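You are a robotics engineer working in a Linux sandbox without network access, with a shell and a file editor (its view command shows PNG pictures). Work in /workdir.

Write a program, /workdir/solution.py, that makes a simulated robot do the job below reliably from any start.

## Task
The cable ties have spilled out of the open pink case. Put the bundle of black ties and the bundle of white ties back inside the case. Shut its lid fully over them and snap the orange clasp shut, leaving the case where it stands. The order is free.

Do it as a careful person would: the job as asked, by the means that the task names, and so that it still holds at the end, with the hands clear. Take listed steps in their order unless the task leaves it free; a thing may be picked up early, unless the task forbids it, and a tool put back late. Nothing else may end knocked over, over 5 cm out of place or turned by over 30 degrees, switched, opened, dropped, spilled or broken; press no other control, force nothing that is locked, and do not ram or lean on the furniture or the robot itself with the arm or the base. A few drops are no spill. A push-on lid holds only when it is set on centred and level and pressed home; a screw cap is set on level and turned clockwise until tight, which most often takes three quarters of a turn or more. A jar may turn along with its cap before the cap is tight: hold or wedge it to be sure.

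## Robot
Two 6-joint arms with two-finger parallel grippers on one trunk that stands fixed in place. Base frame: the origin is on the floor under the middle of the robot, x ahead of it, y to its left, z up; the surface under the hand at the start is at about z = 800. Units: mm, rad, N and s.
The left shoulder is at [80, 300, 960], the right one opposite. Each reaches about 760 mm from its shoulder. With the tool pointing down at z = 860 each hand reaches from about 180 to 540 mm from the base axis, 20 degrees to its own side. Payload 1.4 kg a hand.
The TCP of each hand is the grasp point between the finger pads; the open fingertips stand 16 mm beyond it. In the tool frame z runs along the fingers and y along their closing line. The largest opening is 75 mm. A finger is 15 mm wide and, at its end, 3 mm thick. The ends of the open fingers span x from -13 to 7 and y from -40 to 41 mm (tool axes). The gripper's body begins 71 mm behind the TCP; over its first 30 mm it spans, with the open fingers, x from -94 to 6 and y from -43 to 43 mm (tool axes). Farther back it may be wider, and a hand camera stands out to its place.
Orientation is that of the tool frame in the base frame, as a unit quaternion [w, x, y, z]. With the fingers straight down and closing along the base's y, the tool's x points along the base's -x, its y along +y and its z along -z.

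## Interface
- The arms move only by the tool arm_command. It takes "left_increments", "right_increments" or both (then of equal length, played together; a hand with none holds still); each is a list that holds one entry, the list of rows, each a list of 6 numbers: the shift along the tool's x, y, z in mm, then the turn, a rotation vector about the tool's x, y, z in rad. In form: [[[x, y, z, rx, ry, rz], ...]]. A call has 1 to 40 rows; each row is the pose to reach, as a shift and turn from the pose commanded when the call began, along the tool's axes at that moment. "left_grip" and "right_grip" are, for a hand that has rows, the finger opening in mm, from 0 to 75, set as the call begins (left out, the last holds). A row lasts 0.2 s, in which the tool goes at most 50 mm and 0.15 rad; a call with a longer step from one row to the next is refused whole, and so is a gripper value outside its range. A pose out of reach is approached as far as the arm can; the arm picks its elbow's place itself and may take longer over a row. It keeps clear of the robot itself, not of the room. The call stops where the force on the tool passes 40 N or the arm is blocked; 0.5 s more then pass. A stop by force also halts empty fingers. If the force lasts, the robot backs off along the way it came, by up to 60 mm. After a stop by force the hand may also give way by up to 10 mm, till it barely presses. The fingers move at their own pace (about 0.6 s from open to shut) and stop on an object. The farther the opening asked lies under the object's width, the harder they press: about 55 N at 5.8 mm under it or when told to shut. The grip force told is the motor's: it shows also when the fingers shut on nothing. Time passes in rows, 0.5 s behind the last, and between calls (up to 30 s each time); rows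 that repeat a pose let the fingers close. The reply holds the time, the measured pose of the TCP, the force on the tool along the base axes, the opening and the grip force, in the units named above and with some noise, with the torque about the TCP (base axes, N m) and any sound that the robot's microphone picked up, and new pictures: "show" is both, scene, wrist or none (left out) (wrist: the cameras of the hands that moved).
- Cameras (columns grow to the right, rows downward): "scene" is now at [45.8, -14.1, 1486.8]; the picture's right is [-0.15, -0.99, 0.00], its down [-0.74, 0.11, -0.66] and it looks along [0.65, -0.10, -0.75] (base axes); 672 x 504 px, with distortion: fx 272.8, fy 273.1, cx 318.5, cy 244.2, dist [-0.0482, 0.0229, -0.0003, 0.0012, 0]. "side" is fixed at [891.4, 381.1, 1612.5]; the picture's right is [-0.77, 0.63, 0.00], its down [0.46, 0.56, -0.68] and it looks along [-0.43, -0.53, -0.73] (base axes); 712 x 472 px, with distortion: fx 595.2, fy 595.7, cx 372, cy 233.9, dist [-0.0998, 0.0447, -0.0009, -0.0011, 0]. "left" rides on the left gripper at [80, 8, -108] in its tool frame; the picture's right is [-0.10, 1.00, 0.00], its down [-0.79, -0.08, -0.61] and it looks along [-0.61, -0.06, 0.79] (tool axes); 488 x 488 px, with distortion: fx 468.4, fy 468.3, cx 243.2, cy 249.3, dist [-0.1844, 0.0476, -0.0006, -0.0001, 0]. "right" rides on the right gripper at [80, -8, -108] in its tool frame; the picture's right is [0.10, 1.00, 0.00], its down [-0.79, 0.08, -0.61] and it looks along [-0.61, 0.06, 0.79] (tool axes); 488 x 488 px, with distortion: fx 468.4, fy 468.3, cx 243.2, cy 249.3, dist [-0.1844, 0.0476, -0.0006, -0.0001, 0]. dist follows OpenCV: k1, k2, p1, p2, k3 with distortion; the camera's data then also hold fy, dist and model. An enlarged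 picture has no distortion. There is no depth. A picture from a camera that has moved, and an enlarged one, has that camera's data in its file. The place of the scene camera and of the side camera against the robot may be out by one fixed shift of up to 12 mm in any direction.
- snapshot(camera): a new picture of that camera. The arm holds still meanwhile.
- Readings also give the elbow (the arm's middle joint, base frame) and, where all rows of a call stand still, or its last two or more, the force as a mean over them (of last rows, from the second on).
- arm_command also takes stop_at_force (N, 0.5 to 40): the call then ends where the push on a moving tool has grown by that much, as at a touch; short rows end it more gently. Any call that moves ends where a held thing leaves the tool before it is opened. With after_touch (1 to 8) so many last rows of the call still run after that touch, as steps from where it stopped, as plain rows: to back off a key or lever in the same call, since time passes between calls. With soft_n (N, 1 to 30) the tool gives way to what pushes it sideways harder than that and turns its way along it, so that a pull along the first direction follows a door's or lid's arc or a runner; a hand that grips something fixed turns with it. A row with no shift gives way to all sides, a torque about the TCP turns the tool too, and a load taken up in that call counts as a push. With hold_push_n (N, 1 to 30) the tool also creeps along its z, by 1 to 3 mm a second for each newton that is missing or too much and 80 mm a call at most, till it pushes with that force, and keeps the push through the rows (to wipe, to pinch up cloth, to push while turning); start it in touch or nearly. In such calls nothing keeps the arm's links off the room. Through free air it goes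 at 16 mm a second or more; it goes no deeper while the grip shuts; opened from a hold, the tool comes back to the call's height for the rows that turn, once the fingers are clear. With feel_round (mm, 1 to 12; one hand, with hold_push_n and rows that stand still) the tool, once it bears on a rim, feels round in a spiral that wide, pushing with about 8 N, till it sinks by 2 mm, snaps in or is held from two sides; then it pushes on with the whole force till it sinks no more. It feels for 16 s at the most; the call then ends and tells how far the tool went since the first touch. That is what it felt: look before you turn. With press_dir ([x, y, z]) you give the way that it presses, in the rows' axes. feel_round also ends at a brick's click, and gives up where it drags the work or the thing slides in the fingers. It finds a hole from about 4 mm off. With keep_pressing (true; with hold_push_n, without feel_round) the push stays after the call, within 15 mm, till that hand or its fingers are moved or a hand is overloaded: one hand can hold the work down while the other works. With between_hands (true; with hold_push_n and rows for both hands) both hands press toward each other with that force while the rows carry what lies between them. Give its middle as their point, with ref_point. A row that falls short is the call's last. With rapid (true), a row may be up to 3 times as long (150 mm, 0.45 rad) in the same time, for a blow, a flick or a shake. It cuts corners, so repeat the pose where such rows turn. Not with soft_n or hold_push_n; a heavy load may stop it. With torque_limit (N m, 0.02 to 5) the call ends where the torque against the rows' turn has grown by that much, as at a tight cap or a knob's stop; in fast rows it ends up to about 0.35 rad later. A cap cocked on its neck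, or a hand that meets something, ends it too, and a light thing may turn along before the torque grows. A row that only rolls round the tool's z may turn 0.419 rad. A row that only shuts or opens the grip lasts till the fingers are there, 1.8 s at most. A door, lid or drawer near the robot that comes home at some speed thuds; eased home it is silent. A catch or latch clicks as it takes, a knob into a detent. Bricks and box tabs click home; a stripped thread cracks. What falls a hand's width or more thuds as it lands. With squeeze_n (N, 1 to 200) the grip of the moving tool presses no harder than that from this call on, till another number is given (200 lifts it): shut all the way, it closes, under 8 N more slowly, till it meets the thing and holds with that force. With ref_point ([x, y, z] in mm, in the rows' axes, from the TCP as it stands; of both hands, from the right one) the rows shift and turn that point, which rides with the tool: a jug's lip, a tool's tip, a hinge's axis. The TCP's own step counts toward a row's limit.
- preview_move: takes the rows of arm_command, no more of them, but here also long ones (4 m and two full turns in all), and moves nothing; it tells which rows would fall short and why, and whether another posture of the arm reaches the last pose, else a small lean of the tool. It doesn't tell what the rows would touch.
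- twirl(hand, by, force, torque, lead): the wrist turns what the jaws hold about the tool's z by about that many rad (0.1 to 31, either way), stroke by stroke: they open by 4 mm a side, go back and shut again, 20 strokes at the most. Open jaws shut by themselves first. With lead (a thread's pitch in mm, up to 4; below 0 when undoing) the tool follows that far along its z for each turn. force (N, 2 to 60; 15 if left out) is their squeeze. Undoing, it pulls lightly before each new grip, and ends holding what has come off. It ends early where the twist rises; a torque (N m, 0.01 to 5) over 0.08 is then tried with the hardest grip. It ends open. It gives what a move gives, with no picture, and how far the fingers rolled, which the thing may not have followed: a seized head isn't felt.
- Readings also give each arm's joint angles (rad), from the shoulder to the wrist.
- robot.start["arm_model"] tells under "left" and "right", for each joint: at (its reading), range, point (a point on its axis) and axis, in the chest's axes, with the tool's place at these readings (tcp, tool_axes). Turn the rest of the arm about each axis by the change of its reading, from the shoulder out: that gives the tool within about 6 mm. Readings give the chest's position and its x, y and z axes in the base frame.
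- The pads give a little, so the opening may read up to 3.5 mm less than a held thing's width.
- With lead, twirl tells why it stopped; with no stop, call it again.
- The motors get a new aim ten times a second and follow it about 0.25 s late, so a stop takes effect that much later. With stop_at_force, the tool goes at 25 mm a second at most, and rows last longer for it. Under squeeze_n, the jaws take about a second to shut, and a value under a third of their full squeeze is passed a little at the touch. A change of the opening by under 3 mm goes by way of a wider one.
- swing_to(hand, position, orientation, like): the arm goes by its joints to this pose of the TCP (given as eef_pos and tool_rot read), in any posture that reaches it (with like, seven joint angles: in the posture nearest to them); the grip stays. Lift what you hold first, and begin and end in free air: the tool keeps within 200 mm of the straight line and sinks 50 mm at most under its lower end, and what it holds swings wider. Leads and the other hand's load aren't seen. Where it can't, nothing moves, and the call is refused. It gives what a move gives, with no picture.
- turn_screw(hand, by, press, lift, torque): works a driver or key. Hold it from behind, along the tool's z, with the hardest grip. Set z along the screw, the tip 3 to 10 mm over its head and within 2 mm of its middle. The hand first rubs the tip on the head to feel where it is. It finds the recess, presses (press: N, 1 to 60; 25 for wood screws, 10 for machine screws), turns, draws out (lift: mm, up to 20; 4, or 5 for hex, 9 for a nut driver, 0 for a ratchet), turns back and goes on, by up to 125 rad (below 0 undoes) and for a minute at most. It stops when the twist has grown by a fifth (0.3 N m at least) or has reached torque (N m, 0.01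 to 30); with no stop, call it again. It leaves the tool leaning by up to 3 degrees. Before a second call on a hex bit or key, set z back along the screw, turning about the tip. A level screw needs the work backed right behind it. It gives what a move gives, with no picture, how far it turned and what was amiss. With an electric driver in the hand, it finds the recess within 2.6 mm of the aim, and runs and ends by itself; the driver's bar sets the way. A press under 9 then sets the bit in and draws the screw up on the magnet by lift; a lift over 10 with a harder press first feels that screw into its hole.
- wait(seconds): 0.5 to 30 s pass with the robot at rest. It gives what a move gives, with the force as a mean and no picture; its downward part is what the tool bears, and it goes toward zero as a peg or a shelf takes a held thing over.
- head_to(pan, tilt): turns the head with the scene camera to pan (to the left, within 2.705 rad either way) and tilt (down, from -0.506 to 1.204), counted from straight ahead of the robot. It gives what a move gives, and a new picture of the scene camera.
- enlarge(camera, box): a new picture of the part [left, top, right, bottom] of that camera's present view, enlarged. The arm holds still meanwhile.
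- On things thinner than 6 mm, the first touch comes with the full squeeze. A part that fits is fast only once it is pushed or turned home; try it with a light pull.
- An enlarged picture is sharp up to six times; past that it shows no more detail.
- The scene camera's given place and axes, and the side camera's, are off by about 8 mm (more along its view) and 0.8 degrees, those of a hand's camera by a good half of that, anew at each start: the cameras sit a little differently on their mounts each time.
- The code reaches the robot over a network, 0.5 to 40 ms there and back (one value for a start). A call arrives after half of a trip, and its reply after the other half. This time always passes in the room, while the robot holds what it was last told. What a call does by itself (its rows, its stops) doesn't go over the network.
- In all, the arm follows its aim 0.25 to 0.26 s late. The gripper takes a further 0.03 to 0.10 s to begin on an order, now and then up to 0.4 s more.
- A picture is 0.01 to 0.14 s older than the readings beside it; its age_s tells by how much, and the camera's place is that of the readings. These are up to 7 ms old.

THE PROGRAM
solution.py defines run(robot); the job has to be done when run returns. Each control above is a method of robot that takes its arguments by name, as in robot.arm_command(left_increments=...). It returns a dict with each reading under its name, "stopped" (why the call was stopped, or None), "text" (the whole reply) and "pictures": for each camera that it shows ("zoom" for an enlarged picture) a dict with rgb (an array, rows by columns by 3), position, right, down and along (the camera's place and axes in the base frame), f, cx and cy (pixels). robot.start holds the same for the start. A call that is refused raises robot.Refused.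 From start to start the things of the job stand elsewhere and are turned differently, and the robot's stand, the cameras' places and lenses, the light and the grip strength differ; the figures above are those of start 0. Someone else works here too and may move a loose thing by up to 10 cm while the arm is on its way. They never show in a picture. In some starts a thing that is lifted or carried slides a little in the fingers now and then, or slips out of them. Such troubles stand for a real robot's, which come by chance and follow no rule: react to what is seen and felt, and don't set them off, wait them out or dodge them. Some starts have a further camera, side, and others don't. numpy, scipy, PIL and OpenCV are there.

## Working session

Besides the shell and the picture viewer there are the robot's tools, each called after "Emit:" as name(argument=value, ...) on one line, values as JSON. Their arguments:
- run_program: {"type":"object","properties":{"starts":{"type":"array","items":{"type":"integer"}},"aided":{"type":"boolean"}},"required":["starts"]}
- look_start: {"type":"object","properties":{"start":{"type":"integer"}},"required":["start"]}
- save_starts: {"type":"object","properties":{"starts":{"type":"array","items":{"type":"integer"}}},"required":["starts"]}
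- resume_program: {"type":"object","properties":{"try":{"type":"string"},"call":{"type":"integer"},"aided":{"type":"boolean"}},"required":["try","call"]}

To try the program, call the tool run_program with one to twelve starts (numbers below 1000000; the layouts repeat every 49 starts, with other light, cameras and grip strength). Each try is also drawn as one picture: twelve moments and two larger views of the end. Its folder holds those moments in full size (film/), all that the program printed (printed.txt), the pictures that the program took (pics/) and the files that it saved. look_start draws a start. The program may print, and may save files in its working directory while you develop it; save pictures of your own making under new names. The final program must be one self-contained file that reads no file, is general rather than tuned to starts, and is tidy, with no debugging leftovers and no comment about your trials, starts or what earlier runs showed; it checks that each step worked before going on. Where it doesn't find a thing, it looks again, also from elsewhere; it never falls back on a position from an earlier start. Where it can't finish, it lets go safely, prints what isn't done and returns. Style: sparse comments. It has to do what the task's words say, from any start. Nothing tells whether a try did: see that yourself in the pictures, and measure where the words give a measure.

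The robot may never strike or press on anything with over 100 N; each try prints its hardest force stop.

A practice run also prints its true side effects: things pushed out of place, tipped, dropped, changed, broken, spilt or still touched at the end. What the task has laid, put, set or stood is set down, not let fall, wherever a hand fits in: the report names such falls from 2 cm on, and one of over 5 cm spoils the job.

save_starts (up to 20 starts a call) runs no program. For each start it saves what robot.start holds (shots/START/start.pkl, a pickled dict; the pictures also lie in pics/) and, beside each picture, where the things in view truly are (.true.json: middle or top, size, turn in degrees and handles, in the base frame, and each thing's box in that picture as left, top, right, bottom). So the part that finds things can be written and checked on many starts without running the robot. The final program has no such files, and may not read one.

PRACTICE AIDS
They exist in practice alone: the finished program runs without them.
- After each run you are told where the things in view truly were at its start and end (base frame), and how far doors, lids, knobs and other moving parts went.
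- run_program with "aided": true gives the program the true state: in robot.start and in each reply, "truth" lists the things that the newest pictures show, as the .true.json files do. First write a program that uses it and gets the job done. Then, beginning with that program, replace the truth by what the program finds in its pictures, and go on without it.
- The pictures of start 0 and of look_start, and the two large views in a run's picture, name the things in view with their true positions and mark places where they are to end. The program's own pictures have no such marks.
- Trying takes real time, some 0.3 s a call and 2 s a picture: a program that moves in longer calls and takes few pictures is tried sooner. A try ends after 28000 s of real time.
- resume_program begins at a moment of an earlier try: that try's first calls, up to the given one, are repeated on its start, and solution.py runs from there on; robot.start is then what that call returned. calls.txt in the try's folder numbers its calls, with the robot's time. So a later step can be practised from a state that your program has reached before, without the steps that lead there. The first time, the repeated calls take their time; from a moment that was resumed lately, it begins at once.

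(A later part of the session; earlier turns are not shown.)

```bash
cd /workdir; cat > mont.py <<'E'
import sys,cv2,numpy as np
def mont(files,out,cols,scale=1.0,labels=None,crop=None):
    ims=[]
    for i,f in enumerate(files):
        im=cv2.imread(f) if isinstance(f,str) else f
        if crop: im=im[crop[1]:crop[3],crop[0]:crop[2]]
        im=cv2.resize(im,None,fx=scale,fy=scale,interpolation=cv2.INTER_AREA if scale<1 else cv2.INTER_CUBIC)
        if labels: cv2.putText(im,str(labels[i]),(4,18),cv2.FONT_HERSHEY_SIMPLEX,0.6,(0,255,255),2)
        ims.append(im)
    h=max(i.shape[0] for i in ims); w=max(i.shape[1] for i in ims)
    rows=-(-len(ims)//cols)
    M=np.zeros((rows*h,cols*w,3),np.uint8)
    for k,im in enumerate(ims):
        r,c=divmod(k,cols); M[r*h:r*h+im.shape[0],c*w:c*w+im.shape[1]]=im
    cv2.imwrite(out,M)
E
mkdir -p v; python3 -c "
from mont import *
S=[1,2,3,4,5,6,7,10,12,13,20,23]
mont([f'shots/{s}/pics/000_scene.png' for s in S],'v/a.png',3,1.5,S,crop=(150,90,550,400))
mont([f'shots/{s}/pics/000_side.png' for s in S],'v/b.png',3,0.9,S)
"
```

```text
(no output)
```

View /workdir/v/a.png

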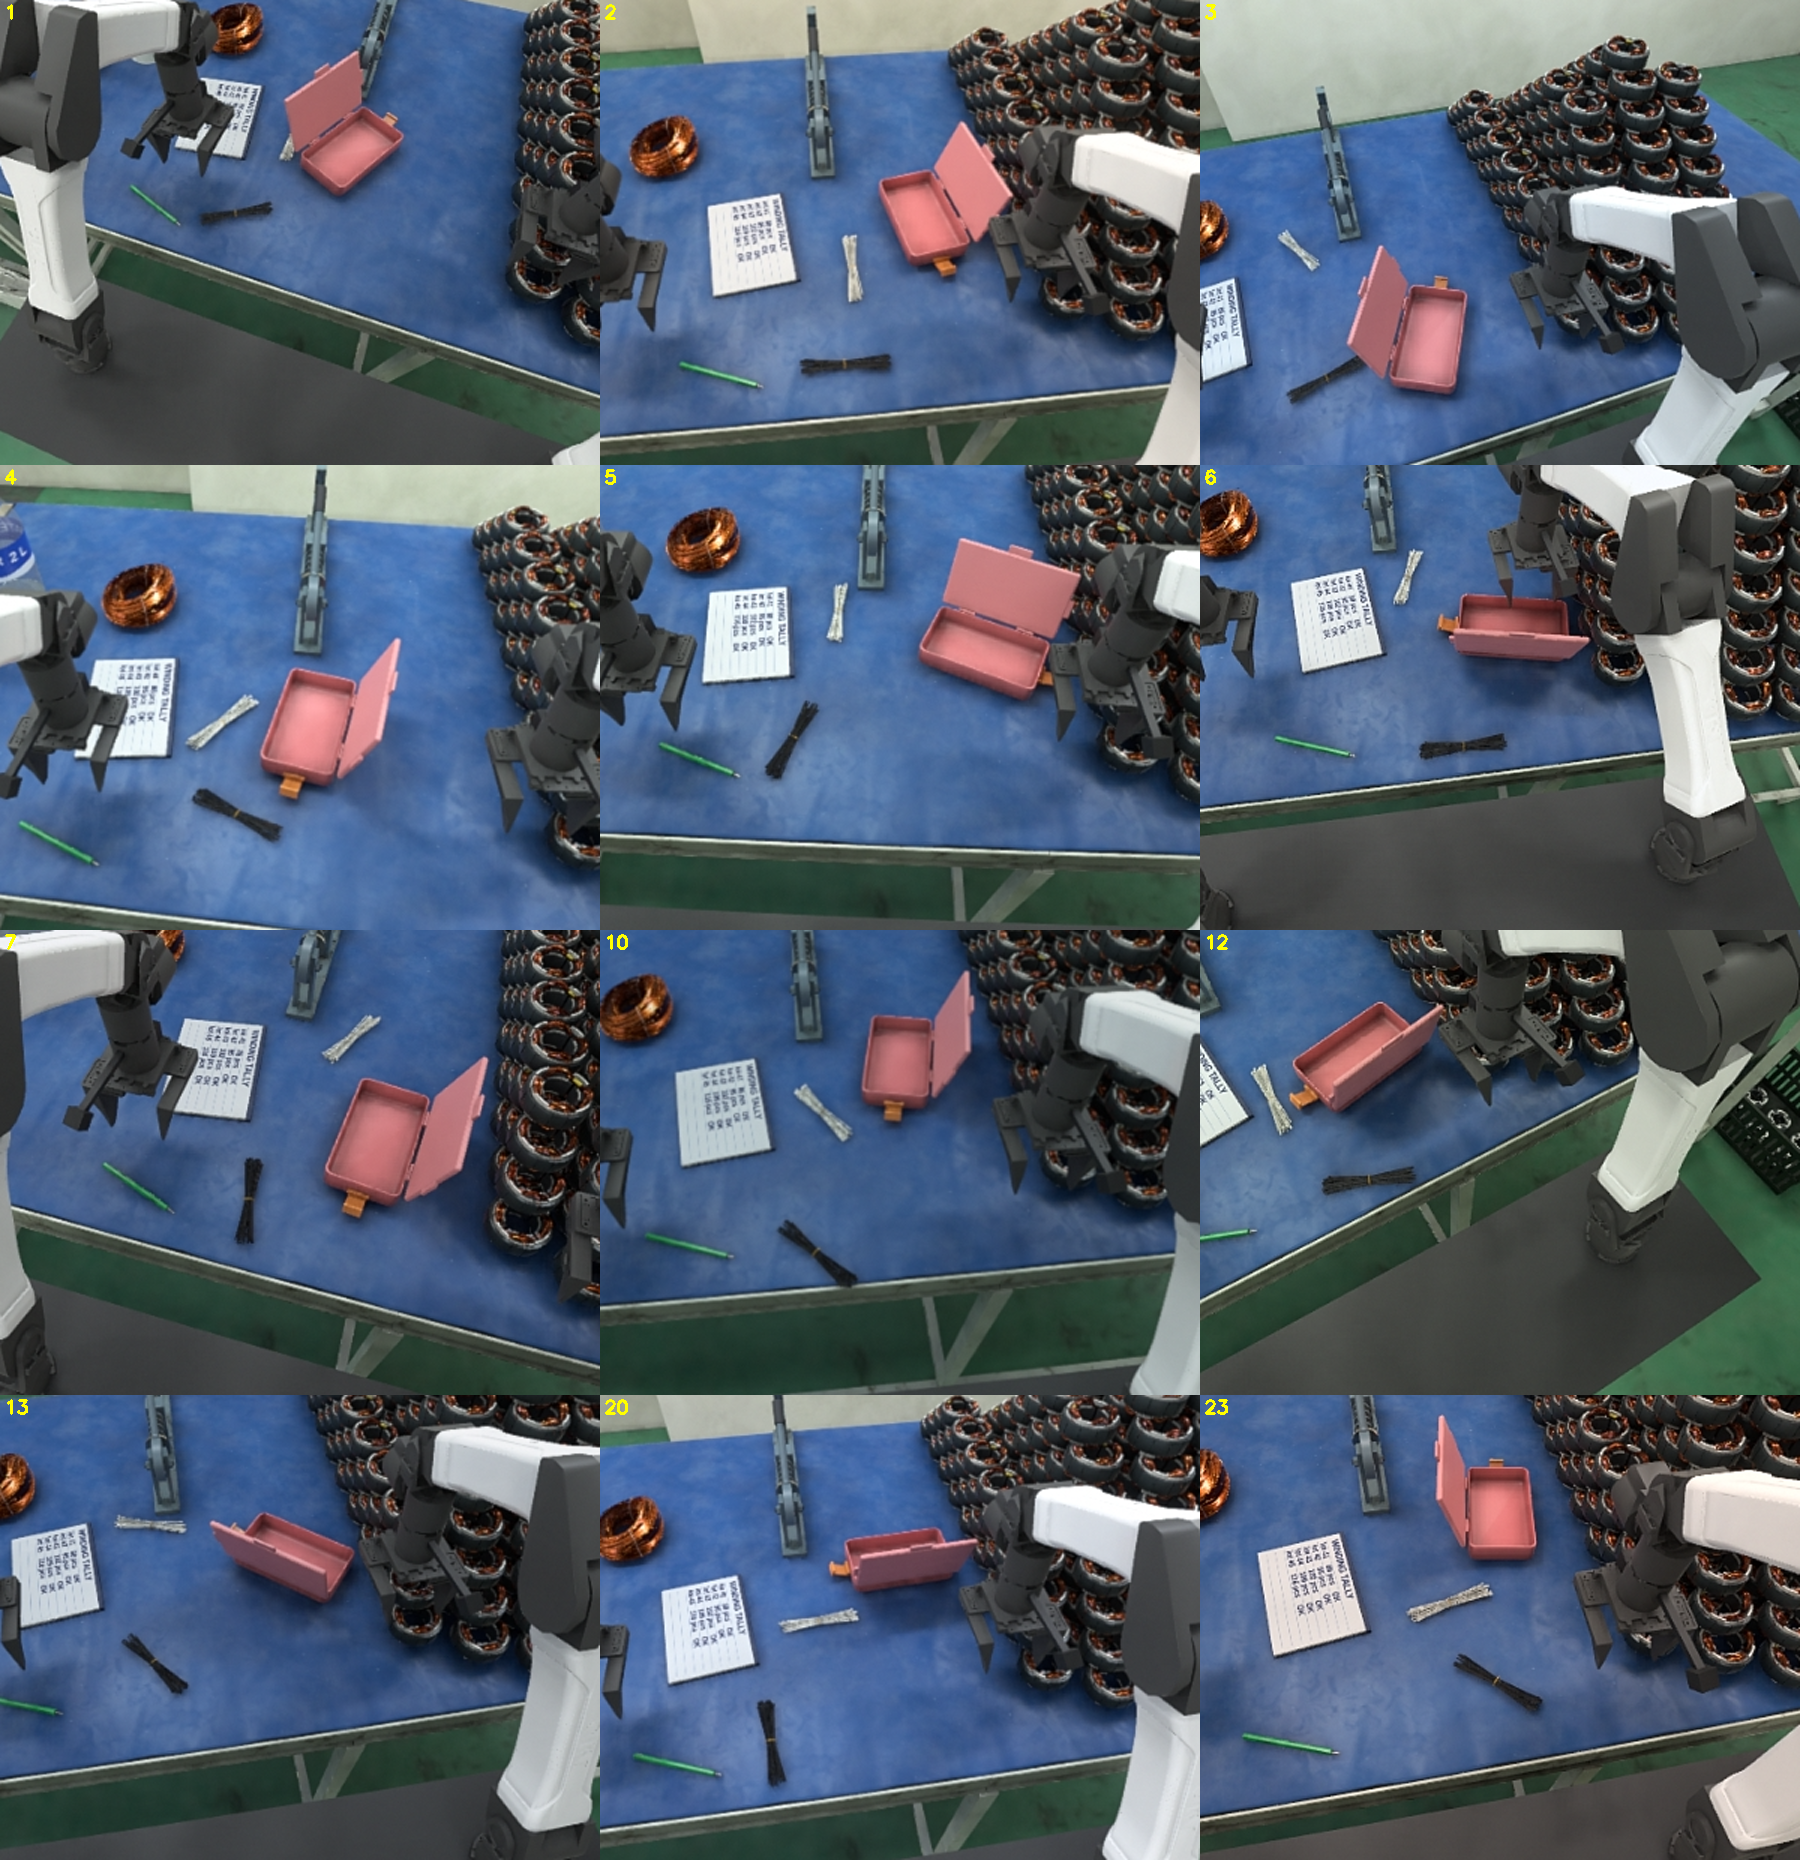

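View /workdir/v/b.png

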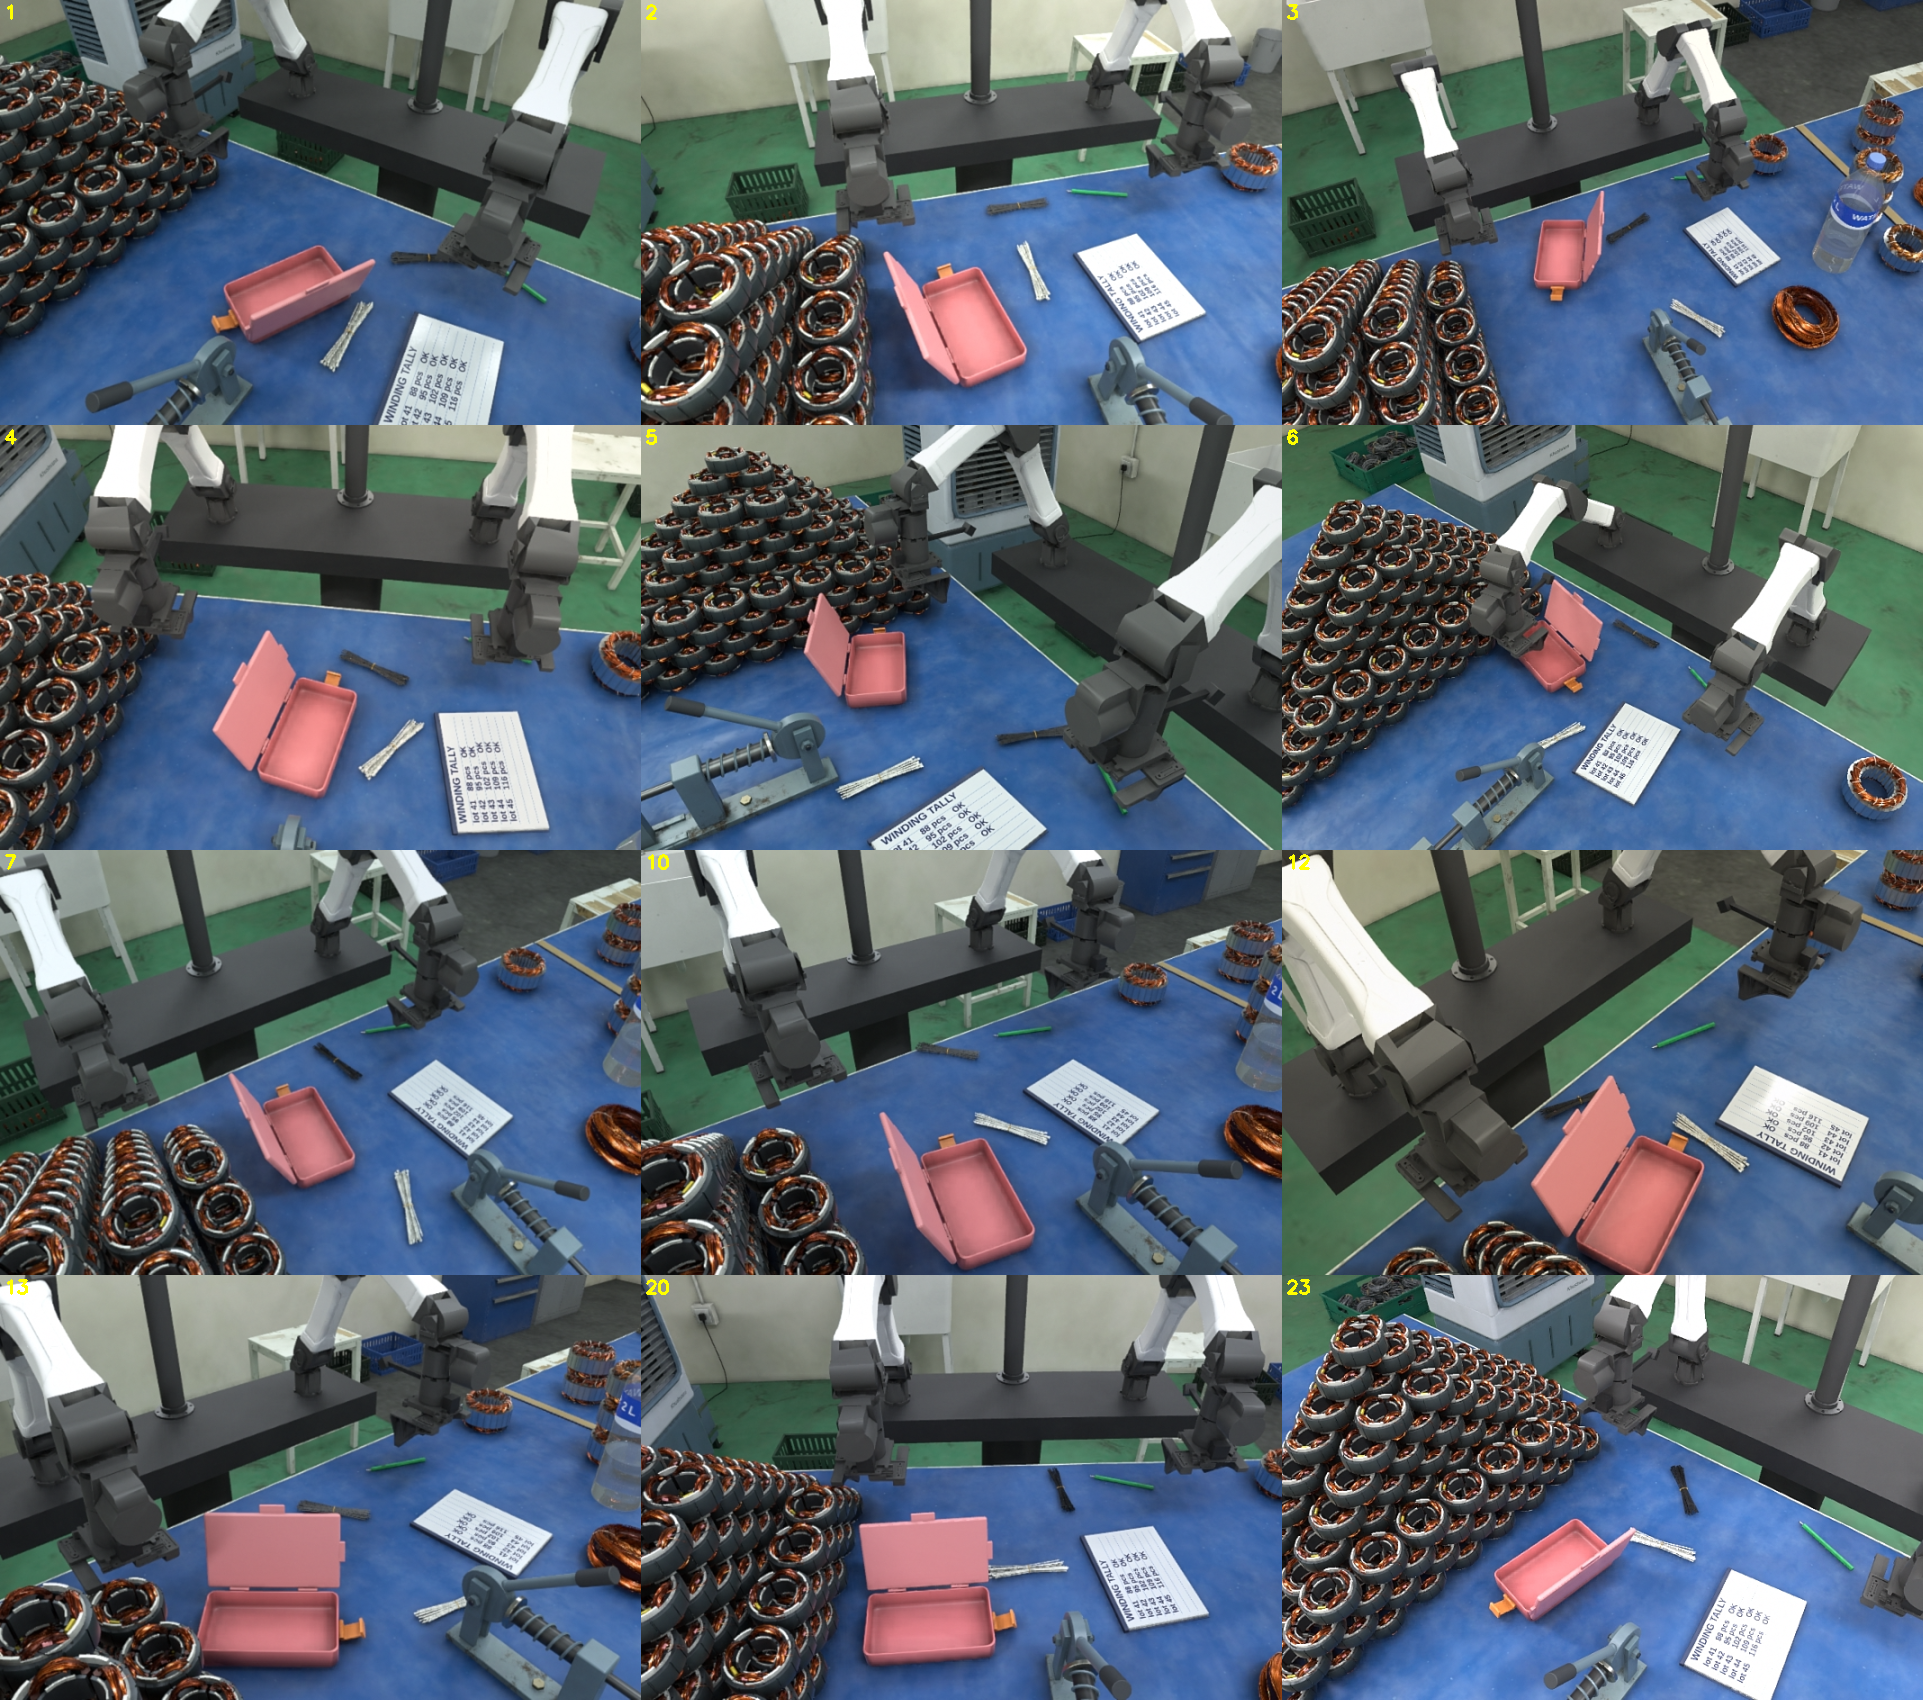

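```bash
cd /workdir; cat > solution.py <<'E'
import numpy as np
def run(robot):
    tr=robot.start['truth']
    print(tr)
    print(robot.start['arm_model'])
    from numpy import array
    T={t['name']:t for t in (tr['things'] if isinstance(tr,dict) else tr)}
    for cam in ('scene','side'):
        p=robot.start['pictures'][cam]
        def pr(X):
            d=np.array(X)-p['position']; z=d@p['along']
            return p['cx']+p['f']*(d@p['right'])/z, p['cy']+p['f']*(d@p['down'])/z, z
        for n,key,r in (('pink case','centre',170),('orange case clasp','centre',60),('black cable tie bundle','centre',90),('white cable tie bundle','centre',90)):
            if n not in T: continue
            u,v,z=pr(T[n][key]); h=r*p['f']/z
            try:
                o=robot.enlarge(camera=cam,box=[int(u-h),int(v-h),int(u+h),int(v+h)])
                z=o['pictures']['zoom']; print(cam,n,{k:(v if k!='rgb' else v.shape) for k,v in z.items()},o.keys())
            except robot.Refused as e: print('ref',e)
E
```

```text
(no output)
```

Emit:
run_program(starts=[4,20], aided=true)

```text
start 4: the program ran to its end; ended at 1 s after 8 calls; force stops 0; side effects: none; picture: runs/004_start4/film.png
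truly, at the start (base frame, mm): black cable tie bundle middle [414.0, 81.0, 806.0], turned 67.0 degrees; pink case middle [576.0, -12.0, 818.0], turned 169.0 degrees; white cable tie bundle middle [574.0, 127.0, 806.0], turned -38.0 degrees; pink case lid middle [560.0, -93.0, 889.0], turned to 110.0 degrees (shut 0.0, open 110.0); orange case clasp middle [466.0, 9.0, 815.0], turned to 70.0 degrees (shut 0.0, open 70.0); green pen middle [342.0, 317.0, 804.0], turned -110.0 degrees; wound stator middle [420.0, -379.0, 824.0], turned 178.0 degrees; wound stator middle [464.0, -380.0, 861.0], turned -92.0 degrees; wound stator middle [508.0, -379.0, 898.0], turned 179.0 degrees; wound stator middle [508.0, -380.0, 824.0], turned -89.0 degrees; wound stator middle [419.0, -471.0, 861.0], turned -88.0 degrees; wound stator middle [552.0, -379.0, 861.0], turned 179.0 degrees; wound stator middle [552.0, -381.0, 935.0], turned 180.0 degrees; wound stator middle [375.0, -472.0, 824.0], turned 179.0 degrees; wound stator middle [463.0, -472.0, 898.0], turned -180.0 degrees; wound stator middle [463.0, -472.0, 824.0], turned 179.0 degrees
truly, at the end (base frame, mm): black cable tie bundle middle [414.0, 81.0, 806.0], turned 67.0 degrees; pink case middle [576.0, -12.0, 818.0], turned 169.0 degrees; white cable tie bundle middle [574.0, 127.0, 806.0], turned -38.0 degrees; pink case lid middle [560.0, -93.0, 889.0], turned to 110.0 degrees (shut 0.0, open 110.0); orange case clasp middle [466.0, 9.0, 815.0], turned to 70.0 degrees (shut 0.0, open 70.0); green pen middle [342.0, 317.0, 804.0], turned -110.0 degrees; wound stator middle [420.0, -379.0, 824.0], turned 178.0 degrees; wound stator middle [464.0, -380.0, 861.0], turned -92.0 degrees; wound stator middle [508.0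, -379.0, 898.0], turned 179.0 degrees; wound stator middle [508.0, -380.0, 824.0], turned -89.0 degrees; wound stator middle [419.0, -471.0, 861.0], turned -88.0 degrees; wound stator middle [552.0, -379.0, 861.0], turned 179.0 degrees; wound stator middle [552.0, -381.0, 935.0], turned 180.0 degrees; wound stator middle [375.0, -472.0, 824.0], turned 179.0 degrees; wound stator middle [463.0, -472.0, 898.0], turned -180.0 degrees; wound stator middle [463.0, -472.0, 824.0], turned 179.0 degrees
truly, parts that move: pink case lid turns from 0 (shut) to 110 (open) degrees: 110 at the start, 110 to 110 on the way, 110 at the end; orange case clasp turns from 0 (shut) to 70 (open) degrees: 70 at the start, 70 to 70 on the way, 70 at the end
 ,  0.0708, -0.7566]), 'f': 3251.4, 'cx': 145.3, 'cy': -254.8, 'age_s': 0.126, 'rgb': (506, 672, 3)} dict_keys(['stopped', 'text', '8.84 times; it has an f, cx and cy of its own', 'truth', 'pictures'])
scene black cable tie bundle {'position': array([  45.9,   10. , 1486.2]), 'right': array([ 0.1083, -0.9941,  0.    ]), 'down': array([-0.7522, -0.0819, -0.6538]), 'along': array([ 0.65  ,  0.0708, -0.7566]), 'f': 2119.4, 'cx': 423.4, 'cy': -200.7, 'age_s': 0.12, 'rgb': (506, 672, 3)} dict_keys(['stopped', 'text', '5.76 times; it has an f, cx and cy of its own', 'truth', 'pictures'])
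scene white cable tie bundle {'position': array([  45.9,   10. , 1486.2]), 'right': array([ 0.1083, -0.9941,  0.    ]), 'down': array([-0.7522, -0.0819, -0.6538]), 'along': array([ 0.65  ,  0.0708, -0.7566]), 'f': 2443.2, 'cx': 506.0, 'cy': 147.5, 'age_s': 0.113, 'rgb': (506, 672, 3)} dict_keys(['stopped', 'text', '6.64 times; it has an f, cx and cy of its own', 'truth', 'pictures'])
side pink case {'position': array([ 957.6,   73.4, 1539. ]), 'right': array([-0.1234,  0.9924,  0.    ]), 'down': array([ 0.7591,  0.0944, -0.6441]), 'along': array([-0.6392, -0.0795, -0.7649]), 'f': 1093.7, 'cx': 409.9, 'cy': 5.8, 'age_s': 0.121, 'rgb': (475, 712, 3)} dict_keys(['stopped', 'text', '2.04 times; it has an f, cx and cy of its own', 'truth', 'pictures'])
side orange case clasp {'position': array([ 957.6,   73.4, 1539. ]), 'right': array([-0.1234,  0.9924,  0.    ]), 'down': array([ 0.7591,  0.0944, -0.6441]), 'along': array([-0.6392, -0.0795, -0.7649]), 'f': 3431.1, 'cx': 371.8, 'cy': -102.6, 'age_s': 0.114, 'rgb': (475, 712, 3)} dict_keys(['stopped', 'text', '6.39 times; it has an f, cx and cy of its own', 'truth', 'pictures'])
side black cable tie bundle {'position': array([ 957.6,   73.4, 1539. ]), 'right': array([-0.1234,  0.9924,  0.    ]), 'down': array([ 0.7591,  0.0944, -0.6441]), 'along': array([-0.6392, -0.0795, -0.7649]), 'f': 2394.0, 'cx': 160.7, 'cy': 79.8, 'age_s': 0.108, 'rgb': (475, 712, 3)} dict_keys(['stopped', 'text', '4.46 times; it has an f, cx and cy of its own', 'truth', 'pictures'])
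side white cable tie bundle {'position': array([ 957.6,   73.4, 1539. ]), 'right': array([-0.1234,  0.9924,  0.    ]), 'down': array([ 0.7591,  0.0944, -0.6441]), 'along': array([-0.6392, -0.0795, -0.7649]), 'f': 2070.0, 'cx': 93.1, 'cy': -247.1, 'age_s': 0.135, 'rgb': (475, 712, 3)} dict_keys(['stopped', 'text', '3.85 times; it has an f, cx and cy of its own', 'truth', 'pictures'])

start 20: the program ran to its end; ended at 0 s after 8 calls; force stops 0; side effects: none; picture: runs/004_start20/film.png
truly, at the start (base frame, mm): black cable tie bundle middle [360.0, 64.0, 806.0], turned 5.0 degrees; pink case middle [692.0, -195.0, 818.0], turned 93.0 degrees; white cable tie bundle middle [575.0, -29.0, 806.0], turned -86.0 degrees; pink case lid middle [610.0, -199.0, 889.0], turned to 110.0 degrees (shut 0.0, open 110.0); orange case clasp middle [686.0, -83.0, 815.0], turned to 70.0 degrees (shut 0.0, open 70.0); wound stator middle [420.0, -379.0, 824.0], turned 178.0 degrees; wound stator middle [464.0, -380.0, 861.0], turned -92.0 degrees; wound stator middle [508.0, -379.0, 898.0], turned 179.0 degrees; green pen middle [342.0, 199.0, 804.0], turned -110.0 degrees; wound stator middle [508.0, -380.0, 824.0], turned -89.0 degrees; wound stator middle [419.0, -471.0, 861.0], turned -88.0 degrees; wound stator middle [552.0, -379.0, 861.0], turned 179.0 degrees; wound stator middle [552.0, -381.0, 935.0], turned 180.0 degrees; wound stator middle [375.0, -472.0, 824.0], turned 179.0 degrees; wound stator middle [463.0, -472.0, 898.0], turned -180.0 degrees; wound stator middle [463.0, -472.0, 824.0], turned 179.0 degrees
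truly, at the end (base frame, mm): black cable tie bundle middle [360.0, 64.0, 806.0], turned 5.0 degrees; pink case middle [692.0, -195.0, 818.0], turned 93.0 degrees; white cable tie bundle middle [575.0, -29.0, 806.0], turned -86.0 degrees; pink case lid middle [610.0, -199.0, 889.0], turned to 110.0 degrees (shut 0.0, open 110.0); orange case clasp middle [686.0, -83.0, 815.0], turned to 70.0 degrees (shut 0.0, open 70.0); wound stator middle [420.0, -379.0, 824.0], turned 178.0 degrees; wound stator middle [464.0, -380.0, 861.0], turned -92.0 degrees; wound stator middle [508.0, -379.0, 898.0], turned 179.0 degrees; green pen middle [342.0, 199.0, 804.0], turned -110.0 degrees; wound stator middle [508.0, -380.0, 824.0], turned -89.0 degrees; wound stator middle [419.0, -471.0, 861.0], turned -88.0 degrees; wound stator middle [552.0, -379.0, 861.0], turned 179.0 degrees; wound stator middle [552.0, -381.0, 935.0], turned 180.0 degrees; wound stator middle [375.0, -472.0, 824.0], turned 179.0 degrees; wound stator middle [463.0, -472.0, 898.0], turned -180.0 degrees; wound stator middle [463.0, -472.0, 824.0], turned 179.0 degrees
truly, parts that move: pink case lid turns from 0 (shut) to 110 (open) degrees: 110 at the start, 110 to 110 on the way, 110 at the end; orange case clasp turns from 0 (shut) to 70 (open) degrees: 70 at the start, 70 to 70 on the way, 70 at the end
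191.3, 'cy': 451.3, 'age_s': 0.023, 'rgb': (506, 672, 3)} dict_keys(['stopped', 'text', '4.22 times; it has an f, cx and cy of its own', 'truth', 'pictures'])
scene orange case clasp {'position': array([  41.2,  -11.4, 1480.6]), 'right': array([-0.1292, -0.9916,  0.    ]), 'down': array([-0.7896,  0.1029, -0.605 ]), 'along': array([ 0.5999, -0.0782, -0.7963]), 'f': 3833.9, 'cx': 394.9, 'cy': 730.3, 'age_s': 0.04, 'rgb': (506, 672, 3)} dict_keys(['stopped', 'text', '11.72 times; it has an f, cx and cy of its own', 'truth', 'pictures'])
scene black cable tie bundle {'position': array([  41.2,  -11.4, 1480.6]), 'right': array([-0.1292, -0.9916,  0.    ]), 'down': array([-0.7896,  0.1029, -0.605 ]), 'along': array([ 0.5999, -0.0782, -0.7963]), 'f': 1989.0, 'cx': 661.5, 'cy': -199.6, 'age_s': 0.046, 'rgb': (506, 672, 3)} dict_keys(['stopped', 'text', '6.08 times; it has an f, cx and cy of its own', 'truth', 'pictures'])
scene white cable tie bundle {'position': array([  41.2,  -11.4, 1480.6]), 'right': array([-0.1292, -0.9916,  0.    ]), 'down': array([-0.7896,  0.1029, -0.605 ]), 'along': array([ 0.5999, -0.0782, -0.7963]), 'f': 2427.4, 'cx': 485.0, 'cy': 298.8, 'age_s': 0.02, 'rgb': (506, 672, 3)} dict_keys(['stopped', 'text', '7.42 times; it has an f, cx and cy of its own', 'truth', 'pictures'])
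ref 508 is not a number from 0 to 472
side orange case clasp {'position': array([1119.6, -143.5, 1438.2]), 'right': array([0.0383, 0.9993, 0.    ]), 'down': array([ 0.6346, -0.0243, -0.7725]), 'along': array([-0.7719,  0.0296, -0.635 ]), 'f': 2804.5, 'cx': 186.6, 'cy': -554.7, 'age_s': 0.032, 'rgb': (475, 712, 3)} dict_keys(['stopped', 'text', '5.36 times; it has an f, cx and cy of its own', 'truth', 'pictures'])
side black cable tie bundle {'position': array([1119.6, -143.5, 1438.2]), 'right': array([0.0383, 0.9993, 0.    ]), 'down': array([ 0.6346, -0.0243, -0.7725]), 'along': array([-0.7719,  0.0296, -0.635 ]), 'f': 2620.8, 'cx': -115.9, 'cy': 236.4, 'age_s': 0.039, 'rgb': (475, 712, 3)} dict_keys(['stopped', 'text', '5.01 times; it has an f, cx and cy of its own', 'truth', 'pictures'])
side white cable tie bundle {'position': array([1119.6, -143.5, 1438.2]), 'right': array([0.0383, 0.9993, 0.    ]), 'down': array([ 0.6346, -0.0243, -0.7725]), 'along': array([-0.7719,  0.0296, -0.635 ]), 'f': 2143.1, 'cx': 110.8, 'cy': -127.7, 'age_s': 0.036, 'rgb': (475, 712, 3)} dict_keys(['stopped', 'text', '4.10 times; it has an f, cx and cy of its own', 'truth', 'pictures'])
```

```bash
cd /workdir; ls -R runs/004_start4 | head -70; cat runs/004_start4/calls.txt; python3 -c "
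from mont import *
import glob
F=sorted(glob.glob('runs/004_start4/pics/*zoom*.png'))+sorted(glob.glob('runs/004_start20/pics/*zoom*.png'))
print(F)
mont([F[i] for i in (0,1,2,3,4,5,8,9,12)],'v/a.png',3,0.9)
"
```

```text
runs/004_start4:
calls.txt
film
film.png
pics
printed.txt
solution.py

runs/004_start4/film:
00_0s.png
01_0s.png
02_0s.png
03_0s.png
04_0s.png
05_0s.png
06_1s.png
07_1s.png
08_1s.png
09_1s.png
10_1s.png
11_1s.png

runs/004_start4/pics:
000_left.json
000_left.png
000_right.json
000_right.png
000_scene.json
000_scene.png
000_side.json
000_side.png
001_zoom.json
001_zoom.png
002_zoom.json
002_zoom.png
003_zoom.json
003_zoom.png
004_zoom.json
004_zoom.png
005_zoom.json
005_zoom.png
006_zoom.json
006_zoom.png
007_zoom.json
007_zoom.png
008_zoom.json
008_zoom.png
1 0.1 s enlarge
2 0.2 s enlarge
3 0.2 s enlarge
4 0.3 s enlarge
5 0.4 s enlarge
6 0.4 s enlarge
7 0.5 s enlarge
8 0.5 s enlarge
['runs/004_start4/pics/001_zoom.png', 'runs/004_start4/pics/002_zoom.png', 'runs/004_start4/pics/003_zoom.png', 'runs/004_start4/pics/004_zoom.png', 'runs/004_start4/pics/005_zoom.png', 'runs/004_start4/pics/006_zoom.png', 'runs/004_start4/pics/007_zoom.png', 'runs/004_start4/pics/008_zoom.png', 'runs/004_start20/pics/001_zoom.png', 'runs/004_start20/pics/002_zoom.png', 'runs/004_start20/pics/003_zoom.png', 'runs/004_start20/pics/004_zoom.png', 'runs/004_start20/pics/005_zoom.png', 'runs/004_start20/pics/006_zoom.png', 'runs/004_start20/pics/007_zoom.png']
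```

View /workdir/v/a.png

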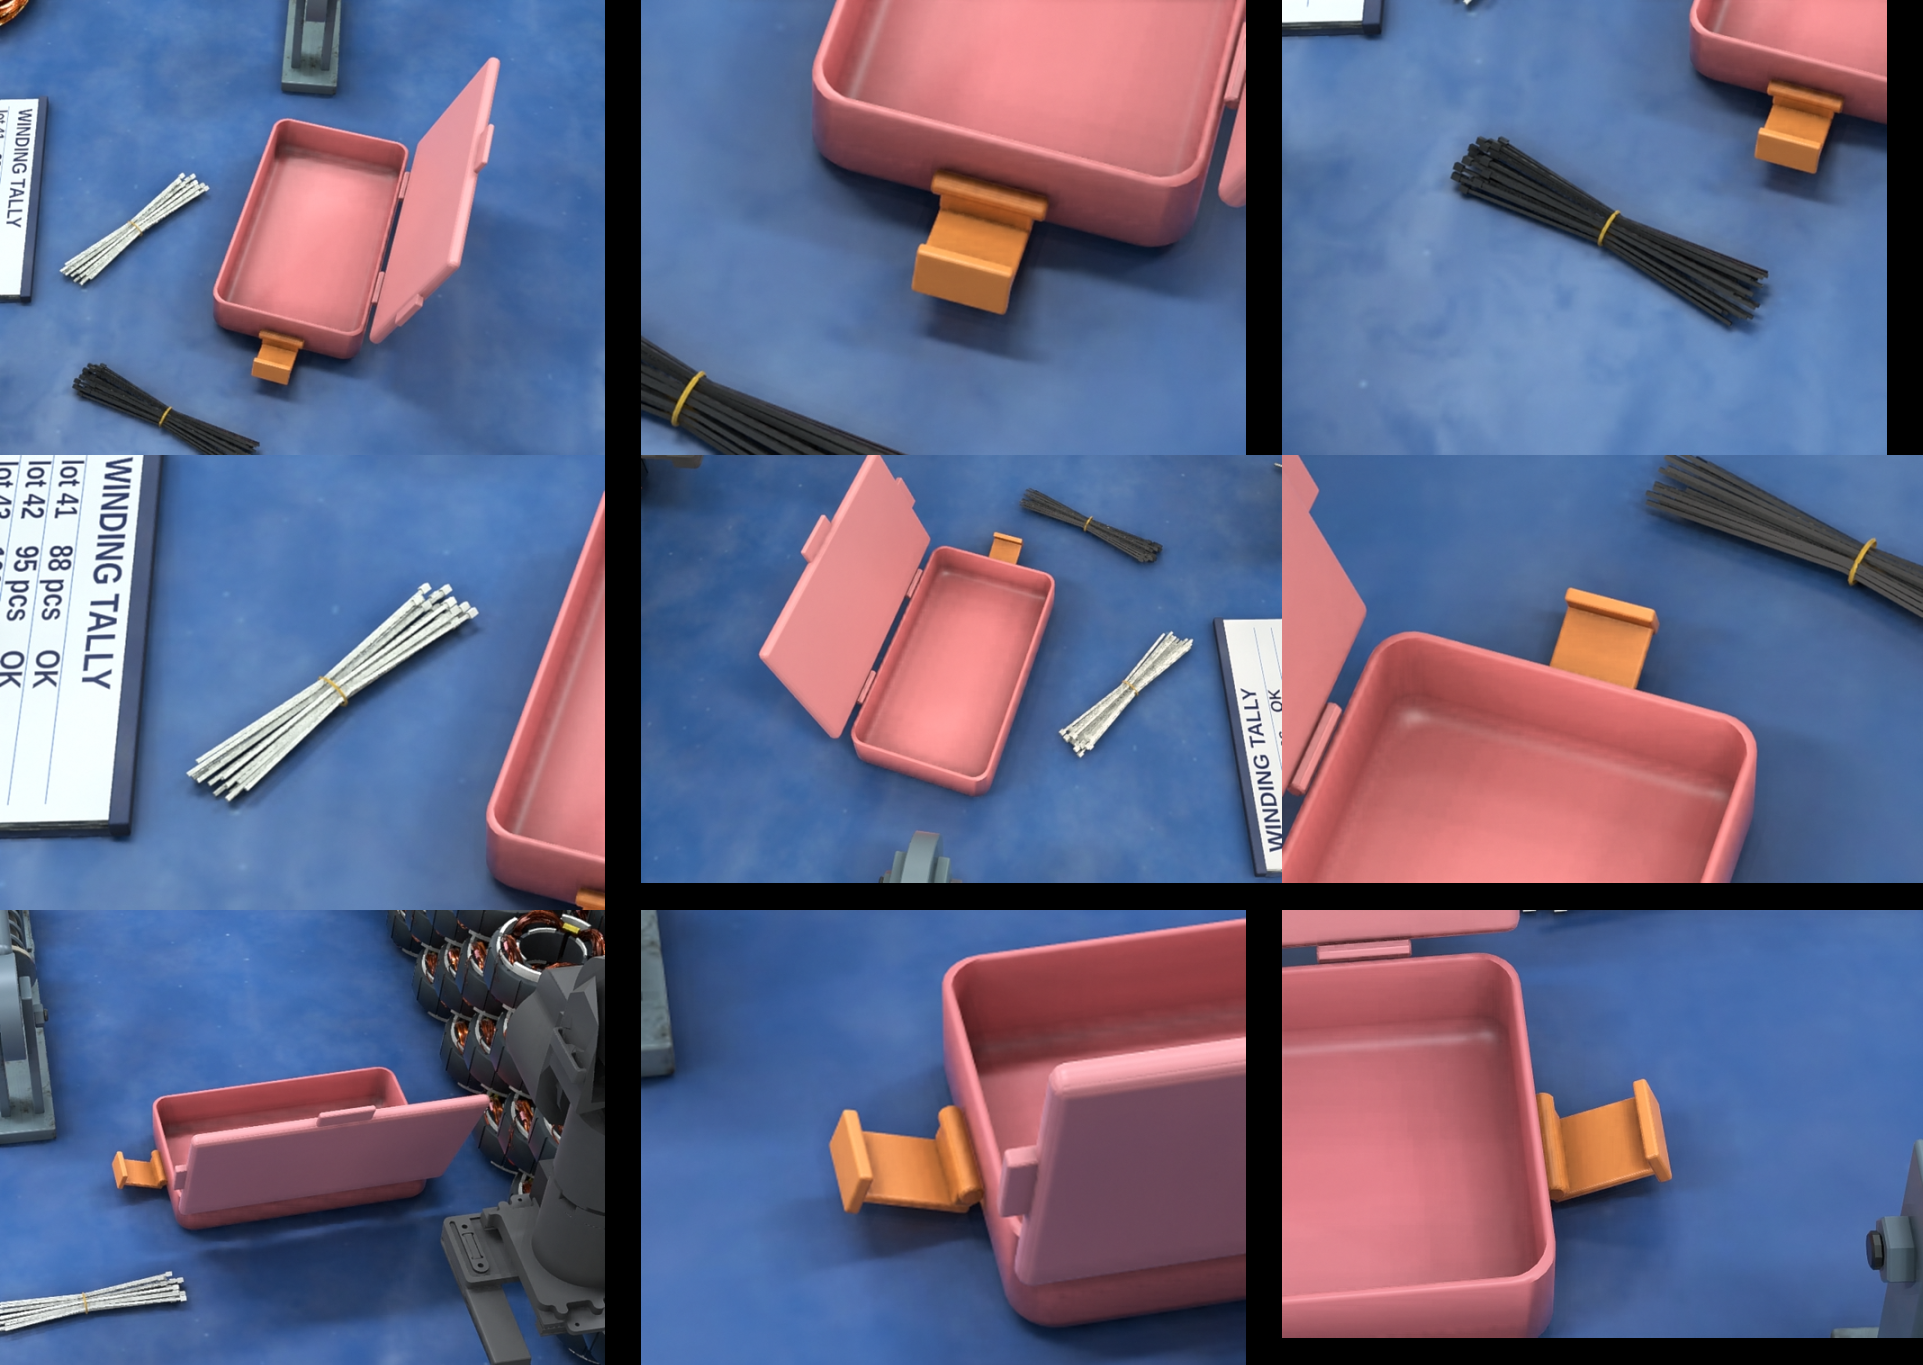

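```bash
cd /workdir; cat > base0.py <<'E'
import numpy as np, pickle
from scipy.spatial.transform import Rotation as Rot
def qmat(q): return Rot.from_quat([q[1],q[2],q[3],q[0]]).as_matrix()
def matq(R):
    x,y,z,w=Rot.from_matrix(R).as_quat(); return [float(w),float(x),float(y),float(z)]
def rv(v): return Rot.from_rotvec(v).as_matrix()
DOWN=np.diag([-1.,1,-1])
def orient(az,tilt,roll):
    return rv([0,0,az])@rv([0,-tilt,0])@DOWN@rv([0,0,roll])
class Dev:
    def __init__(s,robot):
        s.r=robot; s.last=robot.start; s.log=[('start',None,robot.start)]
        s.cmd={h:(np.array(robot.start[h+'_eef_pos']),qmat(robot.start[h+'_tool_rot'])) for h in('left','right')}
    def call(s,name,**kw):
        o=getattr(s.r,name)(**kw); s.log.append((name,kw,o,dict(s.cmd)))
        if 'left_eef_pos' in o: s.last=o
        return o
    def pose(s,h): return np.array(s.last[h+'_eef_pos']),qmat(s.last[h+'_tool_rot'])
    def move(s,h,p,R=None,step=30,hold=0,grip=None,**kw):
        p0,R0=s.cmd[h]; p=np.array(p,float); R=R0 if R is None else R
        d=R0.T@(p-p0); w=Rot.from_matrix(R0.T@R).as_rotvec()
        n=int(max(1,np.ceil(np.linalg.norm(d)/step),np.ceil(np.linalg.norm(w)/0.13)))
        rows=[list(map(float,np.r_[d,w]*min(1,(i+1)/n))) for i in range(n+hold)]
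        kw[h+'_increments']=[rows]
        if grip is not None: kw[h+'_grip']=grip
        s.cmd[h]=(p,R)
        o=s.call('arm_command',**kw)
        pm,Rm=s.pose(h)
        print(h,'t',o['time_s'],'cmd',p.round(1),'err',(pm-p).round(1),'rot',np.degrees(Rot.from_matrix(Rm@R.T).as_rotvec()).round(1),'F',o[h+'_contact_force'],'gap',o[h+'_finger_gap'],o['stopped'],o.get('sound',''))
        return o
    def zoom(s,cam,X,r):
        p=s.r.start['pictures'][cam]
        d=np.array(X)-p['position']; z=d@p['along']
        u,v=p['cx']+p['f']*(d@p['right'])/z, p['cy']+p['f']*(d@p['down'])/z
        h=r*p['f']/z; H,W=p['rgb'].shape[:2]
        b=[int(np.clip(u-h,0,W-9)),int(np.clip(v-h,0,H-9)),int(np.clip(u+h,9,W)),int(np.clip(v+h,9,H))]
        return s.call('enlarge',camera=cam,box=b)
    def save(s): pickle.dump(s.log,open('log.pkl','wb'))
E
cat > exp1.py <<'E'
def run(robot):
    D=Dev(robot)
    h='right'
    o=D.move(h,[396,-280,1000],hold=2)
    print(o['text'])
    D.move(h,[420,-100,1000],hold=2)
    for R in (orient(0,0,0),orient(0,0,1.57),orient(0,.8,1.57),orient(0,1.2,0),orient(0,1.2,-1.57)):
        D.move(h,[470,-20,1020],R,hold=2,show='wrist')
        p,Rm=D.pose(h)
        for cam in('scene','side'): D.zoom(cam,p-Rm[:,2]*70,150)
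    D.move(h,[470,-20,1020],orient(0,0.3,0),hold=4,grip=0,show='wrist')
    p,Rm=D.pose(h)
    for cam in('scene','side'): D.zoom(cam,p-Rm[:,2]*20,70)
    for p,R in (([480,-20,930],orient(0.5,0.2,0)),([500,0,900],orient(0.5,0.3,0.6)),([540,-10,900],orient(0.5,0.4,-0.3)),([560,-10,880],orient(0.5,0.5,-0.3)),([480,20,900],orient(0.5,0.1,0.)),([430,20,900],orient(0.2,0.1,0.))):
        D.move(h,p,R,hold=2,grip=75,show='wrist')
        o=D.call('wait',seconds=1); print('  after wait',o[h+'_eef_pos'])
    o=D.call('preview_move',right_increments=[[[0,0,-100,0,0,0],[-500,0,-100,0,0,0]]]); print(o)
    D.save()
E
cat base0.py exp1.py > solution.py
```

```text
(no output)
```

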